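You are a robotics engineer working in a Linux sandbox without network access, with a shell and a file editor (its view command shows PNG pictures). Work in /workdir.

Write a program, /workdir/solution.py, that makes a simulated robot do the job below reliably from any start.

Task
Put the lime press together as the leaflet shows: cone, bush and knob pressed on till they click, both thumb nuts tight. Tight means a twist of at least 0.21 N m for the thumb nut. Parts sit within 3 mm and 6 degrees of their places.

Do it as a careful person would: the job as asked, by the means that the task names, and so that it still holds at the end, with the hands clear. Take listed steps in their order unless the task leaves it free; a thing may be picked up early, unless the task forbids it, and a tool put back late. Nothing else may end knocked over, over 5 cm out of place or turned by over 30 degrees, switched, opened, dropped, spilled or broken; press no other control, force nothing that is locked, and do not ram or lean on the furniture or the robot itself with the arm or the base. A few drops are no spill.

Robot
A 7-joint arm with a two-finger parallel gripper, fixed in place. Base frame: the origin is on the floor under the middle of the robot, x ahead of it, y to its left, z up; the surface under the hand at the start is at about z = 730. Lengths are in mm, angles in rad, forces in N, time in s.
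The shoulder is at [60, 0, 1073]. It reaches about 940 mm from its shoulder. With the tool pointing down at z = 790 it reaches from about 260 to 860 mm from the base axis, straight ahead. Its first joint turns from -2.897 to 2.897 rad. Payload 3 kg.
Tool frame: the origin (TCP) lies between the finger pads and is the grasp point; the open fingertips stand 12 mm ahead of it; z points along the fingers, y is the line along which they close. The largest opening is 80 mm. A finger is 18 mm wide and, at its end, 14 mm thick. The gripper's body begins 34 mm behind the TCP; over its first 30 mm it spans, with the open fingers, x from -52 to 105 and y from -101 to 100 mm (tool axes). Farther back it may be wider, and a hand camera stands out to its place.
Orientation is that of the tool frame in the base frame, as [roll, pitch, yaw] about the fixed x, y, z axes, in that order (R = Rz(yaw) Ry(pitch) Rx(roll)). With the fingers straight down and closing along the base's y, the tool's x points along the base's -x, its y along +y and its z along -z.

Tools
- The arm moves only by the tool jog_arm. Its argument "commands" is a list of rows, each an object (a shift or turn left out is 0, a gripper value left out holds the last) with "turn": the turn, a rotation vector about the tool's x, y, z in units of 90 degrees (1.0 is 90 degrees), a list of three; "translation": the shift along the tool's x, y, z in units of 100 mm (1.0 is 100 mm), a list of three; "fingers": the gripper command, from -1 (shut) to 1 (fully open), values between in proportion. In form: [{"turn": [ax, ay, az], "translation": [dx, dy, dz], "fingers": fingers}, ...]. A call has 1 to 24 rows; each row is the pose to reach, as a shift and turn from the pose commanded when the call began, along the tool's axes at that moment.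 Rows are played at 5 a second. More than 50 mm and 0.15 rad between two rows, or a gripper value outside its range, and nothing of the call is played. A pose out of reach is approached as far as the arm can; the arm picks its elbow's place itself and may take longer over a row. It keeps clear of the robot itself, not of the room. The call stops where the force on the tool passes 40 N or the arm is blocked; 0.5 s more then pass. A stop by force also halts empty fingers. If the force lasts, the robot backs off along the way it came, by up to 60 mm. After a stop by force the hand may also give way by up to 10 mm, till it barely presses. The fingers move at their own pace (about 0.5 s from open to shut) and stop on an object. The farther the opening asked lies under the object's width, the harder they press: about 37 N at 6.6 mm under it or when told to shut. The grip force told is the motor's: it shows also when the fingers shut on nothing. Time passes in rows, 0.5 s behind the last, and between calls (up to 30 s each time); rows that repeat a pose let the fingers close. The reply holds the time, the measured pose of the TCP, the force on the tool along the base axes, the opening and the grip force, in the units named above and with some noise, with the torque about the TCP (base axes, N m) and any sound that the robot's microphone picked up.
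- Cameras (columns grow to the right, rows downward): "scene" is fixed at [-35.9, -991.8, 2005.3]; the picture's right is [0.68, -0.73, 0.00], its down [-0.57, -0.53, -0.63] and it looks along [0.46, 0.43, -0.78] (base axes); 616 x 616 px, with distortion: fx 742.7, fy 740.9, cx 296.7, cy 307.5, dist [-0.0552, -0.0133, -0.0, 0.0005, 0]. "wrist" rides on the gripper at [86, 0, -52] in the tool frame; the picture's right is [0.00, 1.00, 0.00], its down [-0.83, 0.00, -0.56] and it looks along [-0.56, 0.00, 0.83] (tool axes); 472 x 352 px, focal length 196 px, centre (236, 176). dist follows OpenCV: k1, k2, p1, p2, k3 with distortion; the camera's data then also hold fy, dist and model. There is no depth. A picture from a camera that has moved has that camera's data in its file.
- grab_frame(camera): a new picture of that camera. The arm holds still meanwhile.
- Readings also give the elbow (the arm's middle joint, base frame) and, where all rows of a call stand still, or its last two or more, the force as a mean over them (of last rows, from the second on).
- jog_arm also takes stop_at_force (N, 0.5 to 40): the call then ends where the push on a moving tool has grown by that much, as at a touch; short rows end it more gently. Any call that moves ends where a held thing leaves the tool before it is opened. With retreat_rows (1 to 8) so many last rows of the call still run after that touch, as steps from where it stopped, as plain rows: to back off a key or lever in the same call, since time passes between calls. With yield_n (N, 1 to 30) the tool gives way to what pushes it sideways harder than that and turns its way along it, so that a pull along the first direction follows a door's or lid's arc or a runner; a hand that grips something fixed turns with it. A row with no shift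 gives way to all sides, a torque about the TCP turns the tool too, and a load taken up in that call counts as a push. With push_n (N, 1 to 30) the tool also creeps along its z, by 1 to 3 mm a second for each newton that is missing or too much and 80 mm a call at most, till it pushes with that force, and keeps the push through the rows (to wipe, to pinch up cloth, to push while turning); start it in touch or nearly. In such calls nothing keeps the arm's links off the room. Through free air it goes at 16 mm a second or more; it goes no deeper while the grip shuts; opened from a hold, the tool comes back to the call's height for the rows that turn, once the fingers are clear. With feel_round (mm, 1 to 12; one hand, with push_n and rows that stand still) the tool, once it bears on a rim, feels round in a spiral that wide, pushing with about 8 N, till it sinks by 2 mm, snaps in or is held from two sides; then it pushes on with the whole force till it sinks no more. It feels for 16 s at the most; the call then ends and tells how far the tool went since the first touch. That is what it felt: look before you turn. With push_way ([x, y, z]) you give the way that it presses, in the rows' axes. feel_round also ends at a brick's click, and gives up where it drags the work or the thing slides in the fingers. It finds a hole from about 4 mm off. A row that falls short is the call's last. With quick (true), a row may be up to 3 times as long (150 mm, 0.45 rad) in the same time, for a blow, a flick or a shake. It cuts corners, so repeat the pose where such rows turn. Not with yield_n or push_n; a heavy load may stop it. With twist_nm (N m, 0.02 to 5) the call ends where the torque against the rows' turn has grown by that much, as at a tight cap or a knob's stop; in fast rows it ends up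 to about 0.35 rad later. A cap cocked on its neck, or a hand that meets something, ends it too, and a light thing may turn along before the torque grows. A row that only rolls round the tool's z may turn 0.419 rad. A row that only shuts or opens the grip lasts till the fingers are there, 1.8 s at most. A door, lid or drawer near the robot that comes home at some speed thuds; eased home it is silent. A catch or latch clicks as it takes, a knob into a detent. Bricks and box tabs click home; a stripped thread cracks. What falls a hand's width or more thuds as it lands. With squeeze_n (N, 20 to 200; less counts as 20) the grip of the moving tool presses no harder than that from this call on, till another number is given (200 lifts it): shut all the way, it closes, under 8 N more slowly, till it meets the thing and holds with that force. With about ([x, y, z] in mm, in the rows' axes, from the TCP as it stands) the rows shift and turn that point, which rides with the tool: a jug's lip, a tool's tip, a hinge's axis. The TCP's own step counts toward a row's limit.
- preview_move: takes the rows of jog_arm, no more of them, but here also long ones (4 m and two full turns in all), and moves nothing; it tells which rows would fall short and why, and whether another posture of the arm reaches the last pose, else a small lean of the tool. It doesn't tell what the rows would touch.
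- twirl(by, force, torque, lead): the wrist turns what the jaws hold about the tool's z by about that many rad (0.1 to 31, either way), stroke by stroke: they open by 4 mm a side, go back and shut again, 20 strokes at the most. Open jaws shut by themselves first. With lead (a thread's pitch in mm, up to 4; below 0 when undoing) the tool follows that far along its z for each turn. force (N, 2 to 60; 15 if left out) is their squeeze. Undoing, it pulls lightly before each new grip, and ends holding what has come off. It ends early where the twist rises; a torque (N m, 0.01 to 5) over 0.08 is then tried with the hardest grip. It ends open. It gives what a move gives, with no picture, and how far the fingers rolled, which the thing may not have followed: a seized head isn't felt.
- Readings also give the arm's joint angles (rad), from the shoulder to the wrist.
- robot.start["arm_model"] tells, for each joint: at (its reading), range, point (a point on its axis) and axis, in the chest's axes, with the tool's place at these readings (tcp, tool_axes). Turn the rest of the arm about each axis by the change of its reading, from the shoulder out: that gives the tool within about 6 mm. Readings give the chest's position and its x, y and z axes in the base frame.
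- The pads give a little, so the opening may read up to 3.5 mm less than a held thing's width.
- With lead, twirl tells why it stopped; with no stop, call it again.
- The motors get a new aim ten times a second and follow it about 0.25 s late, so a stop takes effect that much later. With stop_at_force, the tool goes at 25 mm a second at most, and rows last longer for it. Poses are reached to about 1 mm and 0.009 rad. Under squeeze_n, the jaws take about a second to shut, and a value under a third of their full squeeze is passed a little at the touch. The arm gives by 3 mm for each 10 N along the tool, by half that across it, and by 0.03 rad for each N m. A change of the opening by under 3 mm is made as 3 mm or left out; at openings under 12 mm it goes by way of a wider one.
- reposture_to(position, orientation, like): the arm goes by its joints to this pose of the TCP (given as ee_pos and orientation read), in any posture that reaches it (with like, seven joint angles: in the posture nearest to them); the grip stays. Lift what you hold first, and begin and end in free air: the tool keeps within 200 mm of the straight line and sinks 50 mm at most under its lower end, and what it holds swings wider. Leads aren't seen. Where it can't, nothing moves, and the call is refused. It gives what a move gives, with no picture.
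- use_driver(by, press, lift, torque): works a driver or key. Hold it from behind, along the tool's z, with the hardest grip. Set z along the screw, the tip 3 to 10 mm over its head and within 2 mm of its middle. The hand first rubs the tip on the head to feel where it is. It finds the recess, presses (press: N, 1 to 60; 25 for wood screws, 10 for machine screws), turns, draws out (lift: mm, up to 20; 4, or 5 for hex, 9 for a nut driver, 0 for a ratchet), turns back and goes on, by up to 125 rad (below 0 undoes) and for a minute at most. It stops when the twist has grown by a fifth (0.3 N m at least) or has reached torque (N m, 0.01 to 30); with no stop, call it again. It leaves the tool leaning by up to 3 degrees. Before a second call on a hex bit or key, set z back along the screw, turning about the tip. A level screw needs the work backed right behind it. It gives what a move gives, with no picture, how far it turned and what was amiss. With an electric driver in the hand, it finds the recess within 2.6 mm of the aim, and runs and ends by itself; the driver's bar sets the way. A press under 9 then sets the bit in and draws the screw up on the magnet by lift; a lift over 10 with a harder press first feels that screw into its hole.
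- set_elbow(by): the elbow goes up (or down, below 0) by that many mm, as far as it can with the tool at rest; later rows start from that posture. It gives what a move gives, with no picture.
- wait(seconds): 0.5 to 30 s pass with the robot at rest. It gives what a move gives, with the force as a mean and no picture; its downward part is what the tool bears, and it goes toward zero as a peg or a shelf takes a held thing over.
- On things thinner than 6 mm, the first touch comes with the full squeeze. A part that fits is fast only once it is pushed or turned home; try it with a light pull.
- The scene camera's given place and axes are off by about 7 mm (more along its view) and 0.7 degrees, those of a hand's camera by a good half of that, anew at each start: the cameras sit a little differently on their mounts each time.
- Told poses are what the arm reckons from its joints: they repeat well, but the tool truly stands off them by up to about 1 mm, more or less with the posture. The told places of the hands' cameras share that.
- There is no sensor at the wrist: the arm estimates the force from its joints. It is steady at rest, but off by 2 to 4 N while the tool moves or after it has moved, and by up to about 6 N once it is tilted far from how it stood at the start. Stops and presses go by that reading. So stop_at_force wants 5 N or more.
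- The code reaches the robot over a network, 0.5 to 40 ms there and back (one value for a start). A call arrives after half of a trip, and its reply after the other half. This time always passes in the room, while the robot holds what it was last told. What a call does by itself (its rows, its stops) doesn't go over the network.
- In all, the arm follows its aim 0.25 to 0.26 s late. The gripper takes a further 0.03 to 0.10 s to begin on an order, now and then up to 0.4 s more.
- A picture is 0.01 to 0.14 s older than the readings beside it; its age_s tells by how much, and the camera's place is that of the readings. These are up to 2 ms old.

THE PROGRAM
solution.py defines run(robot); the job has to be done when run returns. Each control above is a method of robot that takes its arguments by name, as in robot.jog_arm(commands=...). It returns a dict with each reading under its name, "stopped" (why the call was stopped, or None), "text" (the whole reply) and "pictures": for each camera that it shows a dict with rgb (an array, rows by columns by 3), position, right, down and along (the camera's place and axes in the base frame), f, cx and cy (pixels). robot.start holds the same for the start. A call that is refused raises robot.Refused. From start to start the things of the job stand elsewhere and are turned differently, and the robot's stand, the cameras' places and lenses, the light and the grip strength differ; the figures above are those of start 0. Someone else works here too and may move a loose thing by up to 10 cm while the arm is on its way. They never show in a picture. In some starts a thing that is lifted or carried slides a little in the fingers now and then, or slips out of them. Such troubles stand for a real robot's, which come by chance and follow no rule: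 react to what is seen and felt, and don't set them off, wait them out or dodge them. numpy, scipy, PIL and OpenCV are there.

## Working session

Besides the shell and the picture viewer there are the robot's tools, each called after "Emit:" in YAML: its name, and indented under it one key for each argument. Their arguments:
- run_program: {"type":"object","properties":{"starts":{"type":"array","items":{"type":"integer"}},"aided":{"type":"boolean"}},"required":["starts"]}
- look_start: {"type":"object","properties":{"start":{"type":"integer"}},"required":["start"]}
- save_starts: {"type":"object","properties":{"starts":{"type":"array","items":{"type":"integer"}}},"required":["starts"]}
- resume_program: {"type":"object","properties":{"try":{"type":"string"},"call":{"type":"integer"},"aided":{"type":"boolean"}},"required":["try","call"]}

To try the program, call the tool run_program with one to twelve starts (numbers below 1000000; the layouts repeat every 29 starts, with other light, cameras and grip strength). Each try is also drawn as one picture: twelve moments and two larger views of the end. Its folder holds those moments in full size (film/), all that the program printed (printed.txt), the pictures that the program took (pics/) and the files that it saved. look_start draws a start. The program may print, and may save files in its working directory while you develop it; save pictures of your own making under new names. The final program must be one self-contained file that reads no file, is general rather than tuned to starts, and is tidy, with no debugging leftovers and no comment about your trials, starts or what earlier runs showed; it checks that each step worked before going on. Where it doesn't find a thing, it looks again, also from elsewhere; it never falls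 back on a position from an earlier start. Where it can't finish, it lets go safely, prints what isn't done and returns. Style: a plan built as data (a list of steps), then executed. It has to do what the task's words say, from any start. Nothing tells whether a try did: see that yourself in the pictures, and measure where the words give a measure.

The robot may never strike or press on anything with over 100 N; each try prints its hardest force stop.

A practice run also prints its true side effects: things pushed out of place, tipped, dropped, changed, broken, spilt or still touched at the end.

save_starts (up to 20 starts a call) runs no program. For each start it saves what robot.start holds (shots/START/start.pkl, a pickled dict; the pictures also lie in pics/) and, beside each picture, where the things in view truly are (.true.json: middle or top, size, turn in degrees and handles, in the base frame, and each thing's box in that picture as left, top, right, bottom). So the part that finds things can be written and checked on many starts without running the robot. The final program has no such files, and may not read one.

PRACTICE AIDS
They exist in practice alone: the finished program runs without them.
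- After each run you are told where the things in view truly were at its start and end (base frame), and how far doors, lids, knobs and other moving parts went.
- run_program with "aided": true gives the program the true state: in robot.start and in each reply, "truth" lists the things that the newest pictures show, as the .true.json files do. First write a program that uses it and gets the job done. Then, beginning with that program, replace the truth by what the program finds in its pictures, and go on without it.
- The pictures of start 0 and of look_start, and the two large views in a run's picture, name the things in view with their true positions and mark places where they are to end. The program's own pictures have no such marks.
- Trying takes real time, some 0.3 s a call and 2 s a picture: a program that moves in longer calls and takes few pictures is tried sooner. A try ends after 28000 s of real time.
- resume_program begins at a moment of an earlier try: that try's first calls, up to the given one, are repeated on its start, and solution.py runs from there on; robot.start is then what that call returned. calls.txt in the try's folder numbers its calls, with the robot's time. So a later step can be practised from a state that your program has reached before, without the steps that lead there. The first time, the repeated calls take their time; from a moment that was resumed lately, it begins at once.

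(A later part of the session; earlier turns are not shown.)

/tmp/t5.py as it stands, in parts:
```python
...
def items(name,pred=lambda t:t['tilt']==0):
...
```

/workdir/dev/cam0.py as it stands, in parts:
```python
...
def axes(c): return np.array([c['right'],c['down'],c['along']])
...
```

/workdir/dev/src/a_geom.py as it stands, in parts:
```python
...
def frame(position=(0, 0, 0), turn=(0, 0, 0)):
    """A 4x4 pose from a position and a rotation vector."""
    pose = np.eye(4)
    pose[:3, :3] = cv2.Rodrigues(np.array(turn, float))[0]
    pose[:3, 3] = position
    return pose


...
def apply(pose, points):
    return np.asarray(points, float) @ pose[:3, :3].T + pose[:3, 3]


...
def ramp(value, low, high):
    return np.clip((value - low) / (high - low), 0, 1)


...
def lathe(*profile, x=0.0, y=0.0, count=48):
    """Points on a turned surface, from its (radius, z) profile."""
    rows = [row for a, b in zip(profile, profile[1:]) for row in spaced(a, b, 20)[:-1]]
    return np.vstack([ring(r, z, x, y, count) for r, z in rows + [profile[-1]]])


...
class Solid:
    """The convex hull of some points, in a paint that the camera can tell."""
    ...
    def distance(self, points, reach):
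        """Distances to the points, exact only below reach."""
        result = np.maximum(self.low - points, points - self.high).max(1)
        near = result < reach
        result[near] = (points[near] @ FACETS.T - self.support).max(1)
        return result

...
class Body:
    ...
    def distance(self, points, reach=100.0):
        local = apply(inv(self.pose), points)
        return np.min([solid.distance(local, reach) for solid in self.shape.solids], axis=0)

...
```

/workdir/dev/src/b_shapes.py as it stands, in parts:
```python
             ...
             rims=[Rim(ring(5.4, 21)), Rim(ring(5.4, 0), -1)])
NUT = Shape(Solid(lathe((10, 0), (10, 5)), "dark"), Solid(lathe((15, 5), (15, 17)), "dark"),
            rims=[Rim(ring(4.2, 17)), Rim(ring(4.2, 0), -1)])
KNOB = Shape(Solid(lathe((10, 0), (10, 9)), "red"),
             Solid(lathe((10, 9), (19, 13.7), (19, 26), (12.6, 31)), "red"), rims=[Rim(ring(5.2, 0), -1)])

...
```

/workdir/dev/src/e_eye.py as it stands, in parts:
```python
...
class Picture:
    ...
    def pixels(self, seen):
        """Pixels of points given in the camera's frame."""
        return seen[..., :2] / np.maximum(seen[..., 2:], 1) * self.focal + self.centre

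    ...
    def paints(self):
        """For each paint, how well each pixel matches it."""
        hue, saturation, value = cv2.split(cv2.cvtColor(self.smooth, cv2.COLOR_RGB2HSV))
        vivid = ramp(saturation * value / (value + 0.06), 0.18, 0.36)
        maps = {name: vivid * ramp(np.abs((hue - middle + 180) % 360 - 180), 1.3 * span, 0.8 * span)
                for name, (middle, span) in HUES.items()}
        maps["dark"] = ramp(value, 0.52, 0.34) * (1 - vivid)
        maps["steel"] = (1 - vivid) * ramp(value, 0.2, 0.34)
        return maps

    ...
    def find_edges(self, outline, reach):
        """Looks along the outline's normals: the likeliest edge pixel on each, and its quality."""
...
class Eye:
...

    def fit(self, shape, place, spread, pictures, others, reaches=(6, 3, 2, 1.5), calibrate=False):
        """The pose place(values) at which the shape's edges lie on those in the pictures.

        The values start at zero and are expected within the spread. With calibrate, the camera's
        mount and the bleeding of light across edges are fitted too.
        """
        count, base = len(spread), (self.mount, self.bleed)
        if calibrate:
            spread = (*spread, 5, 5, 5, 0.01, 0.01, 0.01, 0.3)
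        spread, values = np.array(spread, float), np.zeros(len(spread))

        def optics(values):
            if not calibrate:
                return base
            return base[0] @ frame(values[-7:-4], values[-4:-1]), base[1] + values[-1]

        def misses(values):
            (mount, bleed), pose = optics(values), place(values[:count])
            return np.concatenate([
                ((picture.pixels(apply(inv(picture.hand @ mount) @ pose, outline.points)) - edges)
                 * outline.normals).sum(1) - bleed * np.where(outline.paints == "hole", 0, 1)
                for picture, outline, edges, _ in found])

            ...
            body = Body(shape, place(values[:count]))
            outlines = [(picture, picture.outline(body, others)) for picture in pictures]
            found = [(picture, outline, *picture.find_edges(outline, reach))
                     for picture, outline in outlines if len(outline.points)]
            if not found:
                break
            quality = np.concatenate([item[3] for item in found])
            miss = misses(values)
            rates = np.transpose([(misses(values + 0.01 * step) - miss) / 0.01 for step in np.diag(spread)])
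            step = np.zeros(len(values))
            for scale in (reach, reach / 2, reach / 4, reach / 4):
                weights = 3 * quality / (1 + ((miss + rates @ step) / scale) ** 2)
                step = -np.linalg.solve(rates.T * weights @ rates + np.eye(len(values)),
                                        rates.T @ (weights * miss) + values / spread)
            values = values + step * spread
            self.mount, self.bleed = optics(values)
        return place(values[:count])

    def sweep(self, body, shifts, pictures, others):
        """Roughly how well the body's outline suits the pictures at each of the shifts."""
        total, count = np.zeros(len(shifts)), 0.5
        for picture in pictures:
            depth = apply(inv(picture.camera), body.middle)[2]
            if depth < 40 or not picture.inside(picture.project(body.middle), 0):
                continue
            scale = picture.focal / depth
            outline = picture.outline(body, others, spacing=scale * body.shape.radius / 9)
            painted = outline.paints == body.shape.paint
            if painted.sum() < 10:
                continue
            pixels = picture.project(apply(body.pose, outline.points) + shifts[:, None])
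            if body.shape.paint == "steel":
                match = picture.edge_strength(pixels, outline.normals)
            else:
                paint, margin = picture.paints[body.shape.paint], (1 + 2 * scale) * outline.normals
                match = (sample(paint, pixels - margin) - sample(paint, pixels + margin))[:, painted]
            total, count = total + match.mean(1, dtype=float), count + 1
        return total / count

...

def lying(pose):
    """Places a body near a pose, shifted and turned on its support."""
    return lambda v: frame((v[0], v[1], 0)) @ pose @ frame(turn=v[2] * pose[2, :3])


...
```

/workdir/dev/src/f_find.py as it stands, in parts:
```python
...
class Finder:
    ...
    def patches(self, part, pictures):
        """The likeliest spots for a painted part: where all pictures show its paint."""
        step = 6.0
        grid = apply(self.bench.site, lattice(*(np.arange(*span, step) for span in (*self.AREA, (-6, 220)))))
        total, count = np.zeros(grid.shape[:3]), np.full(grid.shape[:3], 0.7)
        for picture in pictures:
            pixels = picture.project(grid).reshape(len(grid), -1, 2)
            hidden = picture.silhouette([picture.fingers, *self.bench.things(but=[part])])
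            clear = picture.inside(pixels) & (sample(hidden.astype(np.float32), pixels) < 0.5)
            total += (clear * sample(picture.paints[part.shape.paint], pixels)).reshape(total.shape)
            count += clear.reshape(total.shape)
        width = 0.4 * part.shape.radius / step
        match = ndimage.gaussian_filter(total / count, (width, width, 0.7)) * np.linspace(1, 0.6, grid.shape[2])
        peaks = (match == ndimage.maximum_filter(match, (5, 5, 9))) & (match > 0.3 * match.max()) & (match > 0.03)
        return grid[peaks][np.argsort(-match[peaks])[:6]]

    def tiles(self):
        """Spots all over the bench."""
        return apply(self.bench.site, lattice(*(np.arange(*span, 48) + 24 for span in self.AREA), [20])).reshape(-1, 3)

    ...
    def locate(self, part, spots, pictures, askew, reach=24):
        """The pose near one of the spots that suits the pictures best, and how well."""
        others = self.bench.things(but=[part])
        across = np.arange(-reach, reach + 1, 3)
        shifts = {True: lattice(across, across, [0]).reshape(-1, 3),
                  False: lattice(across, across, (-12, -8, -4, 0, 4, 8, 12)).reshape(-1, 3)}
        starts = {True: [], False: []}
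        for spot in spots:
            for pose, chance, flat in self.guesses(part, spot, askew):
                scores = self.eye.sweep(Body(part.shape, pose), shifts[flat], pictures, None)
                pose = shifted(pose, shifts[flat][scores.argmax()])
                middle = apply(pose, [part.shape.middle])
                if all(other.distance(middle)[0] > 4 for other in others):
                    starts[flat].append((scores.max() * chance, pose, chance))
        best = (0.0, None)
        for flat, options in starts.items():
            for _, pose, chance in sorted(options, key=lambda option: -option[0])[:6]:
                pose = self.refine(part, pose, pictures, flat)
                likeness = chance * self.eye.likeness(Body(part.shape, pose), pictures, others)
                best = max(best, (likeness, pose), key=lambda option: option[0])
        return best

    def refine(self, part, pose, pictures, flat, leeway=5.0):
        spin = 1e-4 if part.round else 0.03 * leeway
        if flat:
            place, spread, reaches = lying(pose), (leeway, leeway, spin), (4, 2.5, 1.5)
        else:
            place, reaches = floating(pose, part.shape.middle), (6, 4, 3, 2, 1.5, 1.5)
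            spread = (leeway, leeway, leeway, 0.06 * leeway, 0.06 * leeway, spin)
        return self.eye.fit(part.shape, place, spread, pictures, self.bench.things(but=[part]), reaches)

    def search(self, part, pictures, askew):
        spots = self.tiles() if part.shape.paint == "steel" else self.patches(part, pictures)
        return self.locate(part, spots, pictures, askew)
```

View /workdir/v/a.png

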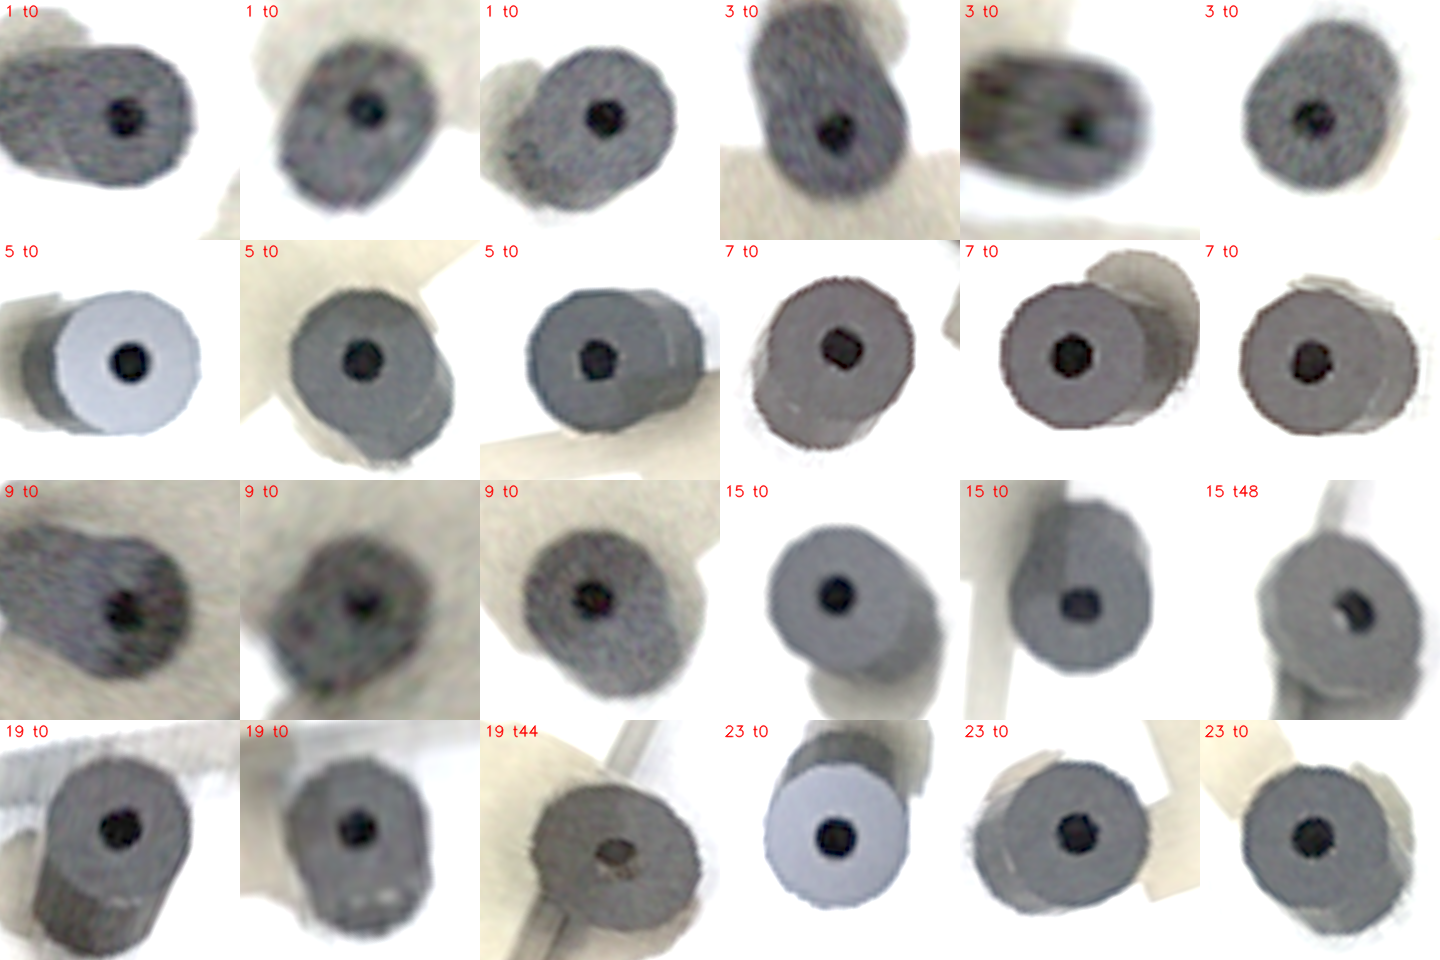

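```bash
cd /workdir && python3 - <<'EOF'
f='dev/src/b_shapes.py'; s=open(f).read()
s=s.replace('Solid(lathe((10, 0), (10, 5)), "dark"), Solid(lathe((15, 5), (15, 17)), "dark")','Solid(lathe((12, 0), (12, 6)), "dark"), Solid(lathe((14.8, 6), (14.8, 17)), "dark")')
s=s.replace('Solid(lathe((10, 0), (10, 9)), "red")','Solid(lathe((11.5, 0), (11.5, 9)), "red")').replace('lathe((10, 9), (19, 13.7)','lathe((11.5, 9), (19, 13.7)')
open(f,'w').write(s)
f='dev/src/e_eye.py'; s=open(f).read()
s=s.replace('maps["dark"] = ramp(value, 0.52, 0.34) * (1 - vivid)','maps["dark"] = ramp(np.log(value), -0.25, -1.6) * (1 - vivid)')
a=s.index('def lying(pose)'); s=s[:a].rstrip()+'\n\n\n'
a=s.index('    def fit(self'); b=s.index('        spread, values = np.array(spread')
s=s[:a]+'''    def fit(self, body, spread, pictures, others, reaches=(4, 2.5, 1.5), calibrate=False):
        """The pose near the body's at which its edges lie on those in the pictures.

        The spread tells how far it may be shifted along, and turned about, its own axes. With
        calibrate, the camera's mount and the bleeding of light across edges are fitted too.
        """
        base, pivot = (self.mount, self.bleed), body.shape.middle
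        if calibrate:
            spread = (*spread, 5, 5, 5, 0.01, 0.01, 0.01, 0.3)
'''+s[b:]
s=s.replace('''        def optics(values):''','''        def place(values):
            return body.pose @ frame(pivot + values[:3], values[3:6]) @ frame(-pivot)

        def optics(values):''')
s=s.replace('values[-7:-4], values[-4:-1]), base[1] + values[-1]','values[6:9], values[9:12]), base[1] + values[12]')
s=s.replace('place(values[:count])','place(values)')
s=s.replace('''            body = Body(shape, place(values))
            outlines = [(picture, picture.outline(body, others)) for picture in pictures]''','''            outlines = [(picture, picture.outline(Body(body.shape, place(values)), others)) for picture in pictures]''')
open(f,'w').write(s)
f='dev/src/f_find.py'; s=open(f).read()
s=s.replace('''        match = ndimage.gaussian_filter(total / count, (width, width, 0.7)) * np.linspace(1, 0.6, grid.shape[2])
''','''        spot, around = (ndimage.gaussian_filter(total / count, (w, w, 0.7)) for w in (width, 3 * width))
        match = (spot - around) * np.linspace(1, 0.5, grid.shape[2])
''').replace("(match > 0.3 * match.max()) & (match > 0.03)","(match > 0.25 * match.max())").replace("[:6]]\n\n    def tiles","[:8]]\n\n    def tiles")
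a=s.index('        best = (0.0, None)'); 
s=s[:a]+'''        best = (0.0, None)
        for flat, options in starts.items():
            tilt = 0 if flat else 0.3
            spread = (5, 5, 2 if flat else 5, tilt, tilt, 0 if part.round else 0.15)
            for _, pose, chance in sorted(options, key=lambda option: -option[0])[:6]:
                pose = self.eye.fit(Body(part.shape, pose), spread, pictures, others, (6, 4, 3, 2, 1.5))
                body = Body(part.shape, pose)
                likeness = chance * self.support(body, others) * self.eye.likeness(body, pictures, others)
                best = max(best, (likeness, pose), key=lambda option: option[0])
        return best

    def support(self, body, others):
        """1 for a body that rests on something, less for one that floats or is sunk in the ground."""
        points = apply(body.pose, body.shape.points)
        above = self.bench.ground.distance(points).min()
        gap = min([above] + [max(other.distance(points).min(), 0) for other in others])
        return 0.5 + 0.5 * np.exp(-0.5 * (gap / 3) ** 2)

    def search(self, part, pictures, askew):
        spots = self.tiles() if part.shape.paint == "steel" else self.patches(part, pictures)
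        likeness, pose = self.locate(part, spots, pictures, askew)
        if pose is None:
            return likeness, pose
        return self.locate(part, [apply(pose, part.shape.middle)], pictures, askew=True)


'''
open(f,'w').write(s)
f='dev/src/e_eye.py'; s=open(f).read()
s=s.replace("rates = np.transpose([(misses(values + 0.01 * step) - miss) / 0.01 for step in np.diag(spread)])","rates = np.transpose([(misses(values + 0.01 * step * spread) - miss) / 0.01 for step in np.eye(len(values))])")
a=s.index('    def fit(self'); b=s.index('    def sweep(self')
s=s[:a]+'''    def fit(self, body, spread, pictures, others, reaches=(4, 2.5, 1.5), calibrate=False):
        """The pose near the body's at which its edges lie on those in the pictures.

        The spread tells how far it may be shifted along, and turned about, its own axes. With
        calibrate, the camera's mount and the bleeding of light across edges are fitted too.
        """
        mount, bleed, pivot = self.mount, self.bleed, body.shape.middle
        ways = np.diag([*spread, *(calibrate * np.array([5, 5, 5, 0.01, 0.01, 0.01, 0.3]))])
        ways = ways[ways.any(1)]

        def model(values):
            change = values @ ways
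            return (body.pose @ frame(pivot + change[:3], change[3:6]) @ frame(-pivot),
                    mount @ frame(change[6:9], change[9:12]), bleed + change[12])

        def misses(pose, mount, bleed):
            return np.concatenate([
                ((picture.pixels(apply(inv(picture.hand @ mount) @ pose, outline.points)) - edges)
                 * outline.normals).sum(1) - bleed * np.where(outline.paints == "hole", 0, 1)
                for picture, outline, edges, _ in found])

        values, pose, unit = np.zeros(len(ways)), body.pose, np.eye(len(ways))
        for reach in reaches:
            outlines = [(picture, picture.outline(Body(body.shape, pose), others)) for picture in pictures]
            found = [(picture, outline, *picture.find_edges(outline, reach))
                     for picture, outline in outlines if len(outline.points)]
            if not found:
                break
            quality = np.concatenate([item[3] for item in found])
            miss = misses(*model(values))
            rates = np.transpose([(misses(*model(values + 0.01 * way)) - miss) / 0.01 for way in unit])
            step = np.zeros(len(values))
            for scale in (reach, reach / 2, reach / 4, reach / 4):
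                weights = 3 * quality / (1 + ((miss + rates @ step) / scale) ** 2)
                step = -np.linalg.solve(rates.T * weights @ rates + unit, rates.T @ (weights * miss) + values)
            values = values + step
            pose, self.mount, self.bleed = model(values)
        return pose

'''+s[b:]
open(f,'w').write(s)
EOF
(timeout 550 python3 -u /tmp/t7.py 0 1 3 5 7 9 > /tmp/o1 2>&1 & timeout 550 python3 -u /tmp/t7.py 15 19 20 23 25 27 > /tmp/o2 2>&1; wait; cat /tmp/o1 /tmp/o2 | sed -E 's/ [0-9.]+s \|/|/g; s/ t0\/0//g')
```

```text
0:  knob 0.82 e1| sieve 0.51 e3| s bar 0.75 e1|  cone 0.85 e2|  bush 0.64 e1 t180/180| e cup 0.63 e1| unger 0.74 e1| b nut 0.65 e1| b nut 0.50 e1| 
     knob 0.72 e0.7| sieve 0.78 e0.6| s bar 0.75 e1.0|  cone 0.80 e1.4|  bush 0.66 e1.9 t180/180| e cup 0.57 e0.6| unger 0.75 e1.4| b nut 0.55 e1.6| b nut 0.43 e0.7| 
1:  knob 0.78 e0| sieve 0.59 e3| s bar 0.66 e1|  cone 0.83 e0|  bush 0.77 e1| e cup 0.59 e1| unger 0.62 e1| b nut 0.62 e1| b nut 0.59 e1| 
     knob 0.71 e0.6| sieve 0.78 e0.8| s bar 0.78 e1.3|  cone 0.86 e0.3|  bush 0.85 e1.5| e cup 0.65 e0.7| unger 0.64 e1.0| b nut 0.66 e1.0| b nut 0.71 e1.1| 
3:  knob 0.73 e1| sieve 0.50 e3| s bar 0.65 e2|  cone 0.82 e1|  bush 0.75 e1| e cup 0.39 e4| unger 0.63 e1| b nut 0.69 e1| b nut 0.56 e2| 
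     knob 0.57 e0.6| sieve 0.70 e0.2| s bar 0.72 e1.4|  cone 0.82 e0.6|  bush 0.80 e1.3| e cup 0.53 e1.1| unger 0.65 e0.6| b nut 0.73 e1.5| b nut 0.63 e1.9| 
5:  knob 0.76 e1| sieve 0.62 e1| s bar 0.77 e1|  cone 0.88 e0|  bush 0.83 e1| e cup 0.65 e1| unger 0.68 e2| b nut 0.68 e1| b nut 0.61 e2| 
     knob 0.83 e0.6| sieve 0.78 e0.6| s bar 0.81 e1.6|  cone 0.84 e0.4|  bush 0.85 e1.2| e cup 0.67 e1.1| unger 0.76 e1.4| b nut 0.68 e1.1| b nut 0.56 e1.6| 
7:  knob 0.82 e1| sieve 0.53 e4| s bar 0.78 e1|  cone 0.83 e2|  bush 0.55 e1 t90/90| e cup 0.62 e3| unger 0.81 e1| b nut 0.70 e1| b nut 0.68 e0| 
     knob 0.83 e1.8| sieve 0.72 e1.1| s bar 0.60 e1.7|  cone 0.82 e1.0|  bush 0.59 e1.3 t92/90| e cup 0.64 e0.9| unger 0.89 e1.3| b nut 0.73 e1.6| b nut 0.64 e2.0| 
9:  knob 0.71 e1| sieve 0.59 e3| s bar 0.57 e1|  cone 0.82 e0|  bush 0.61 e1 t180/180| e cup 0.57 e2| unger 0.59 e1| b nut 0.54 e1| b nut 0.54 e2| 
     knob 0.69 e1.4| sieve 0.77 e0.7| s bar 0.74 e1.6|  cone 0.81 e0.8|  bush 0.66 e1.8 t180/180| e cup 0.59 e1.3| unger 0.59 e0.9| b nut 0.61 e1.8| b nut 0.45 e1.6| 
15:  knob 0.75 e1| sieve 0.62 e2| s bar 0.68 e1|  cone 0.82 e0|  bush 0.70 e1| e cup 0.59 e1| unger 0.73 e1| b nut 0.60 e1| b nut 0.51 e1 t48/48| 
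     knob 0.68 e1.1| sieve 0.85 e0.2| s bar 0.74 e0.5|  cone 0.80 e0.4|  bush 0.87 e1.2| e cup 0.65 e0.3| unger 0.73 e1.0| b nut 0.60 e1.3| b nut 0.48 e1.0 t50/48| 
19:  knob 0.78 e2| sieve 0.54 e2| s bar 0.70 e2|  cone 0.84 e2|  bush 0.80 e1| e cup 0.65 e2| unger 0.74 e1| b nut 0.61 e2| b nut 0.49 e2 t44/44| 
     knob 0.78 e1.2| sieve 0.78 e1.5| s bar 0.81 e1.4|  cone 0.89 e1.6|  bush 0.84 e1.5| e cup 0.60 e1.2| unger 0.79 e1.2| b nut 0.65 e1.7| b nut 0.46 e1.6 t43/44| 
20:  knob 0.80 e2| sieve 0.55 e2| s bar 0.81 e1|  cone 0.82 e1|  bush 0.73 e1| e cup 0.59 e1| unger 0.72 e1| b nut 0.63 e1| b nut 0.57 e1| 
     knob 0.80 e1.3| sieve 0.78 e0.8| s bar 0.81 e1.0|  cone 0.83 e0.7|  bush 0.79 e2.1| e cup 0.66 e1.7| unger 0.73 e1.0| b nut 0.69 e2.1| b nut 0.46 e2.5| 
23:  knob 0.70 e2 t180/180| sieve 0.61 e3| s bar 0.69 e2|  cone 0.83 e1|  bush 0.80 e1| e cup 0.68 e2| unger 0.75 e1| b nut 0.71 e1| b nut 0.69 e2| 
     knob 0.74 e1.6 t180/180| sieve 0.79 e0.3| s bar 0.78 e1.8|  cone 0.85 e1.3|  bush 0.83 e1.4| e cup 0.61 e1.8| unger 0.82 e0.9| b nut 0.73 e1.5| b nut 0.60 e1.6| 
25:  knob 0.76 e1| sieve 0.56 e3| s bar 0.72 e1|  cone 0.84 e0|  bush 0.55 e1 t90/90| e cup 0.52 e2| unger 0.67 e1| b nut 0.64 e1| b nut 0.45 e1 t39/36| 
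     knob 0.62 e0.8| s bar 0.65 e0.8| 
27:  knob 0.74 e1| sieve 0.61 e2| s bar 0.67 e1|  cone 0.82 e1|  bush 0.71 e1| e cup 0.58 e1| unger 0.61 e1| b nut 0.59 e1| b nut 0.57 e1| 
     knob 0.74 e1.1| sieve 0.80 e1.2| s bar 0.72 e0.9|  cone 0.84 e1.2|  bush 0.81 e1.6| e cup 0.59 e0.3| unger 0.69 e1.0| b nut 0.56 e1.7| b nut 0.48 e1.2| 
```

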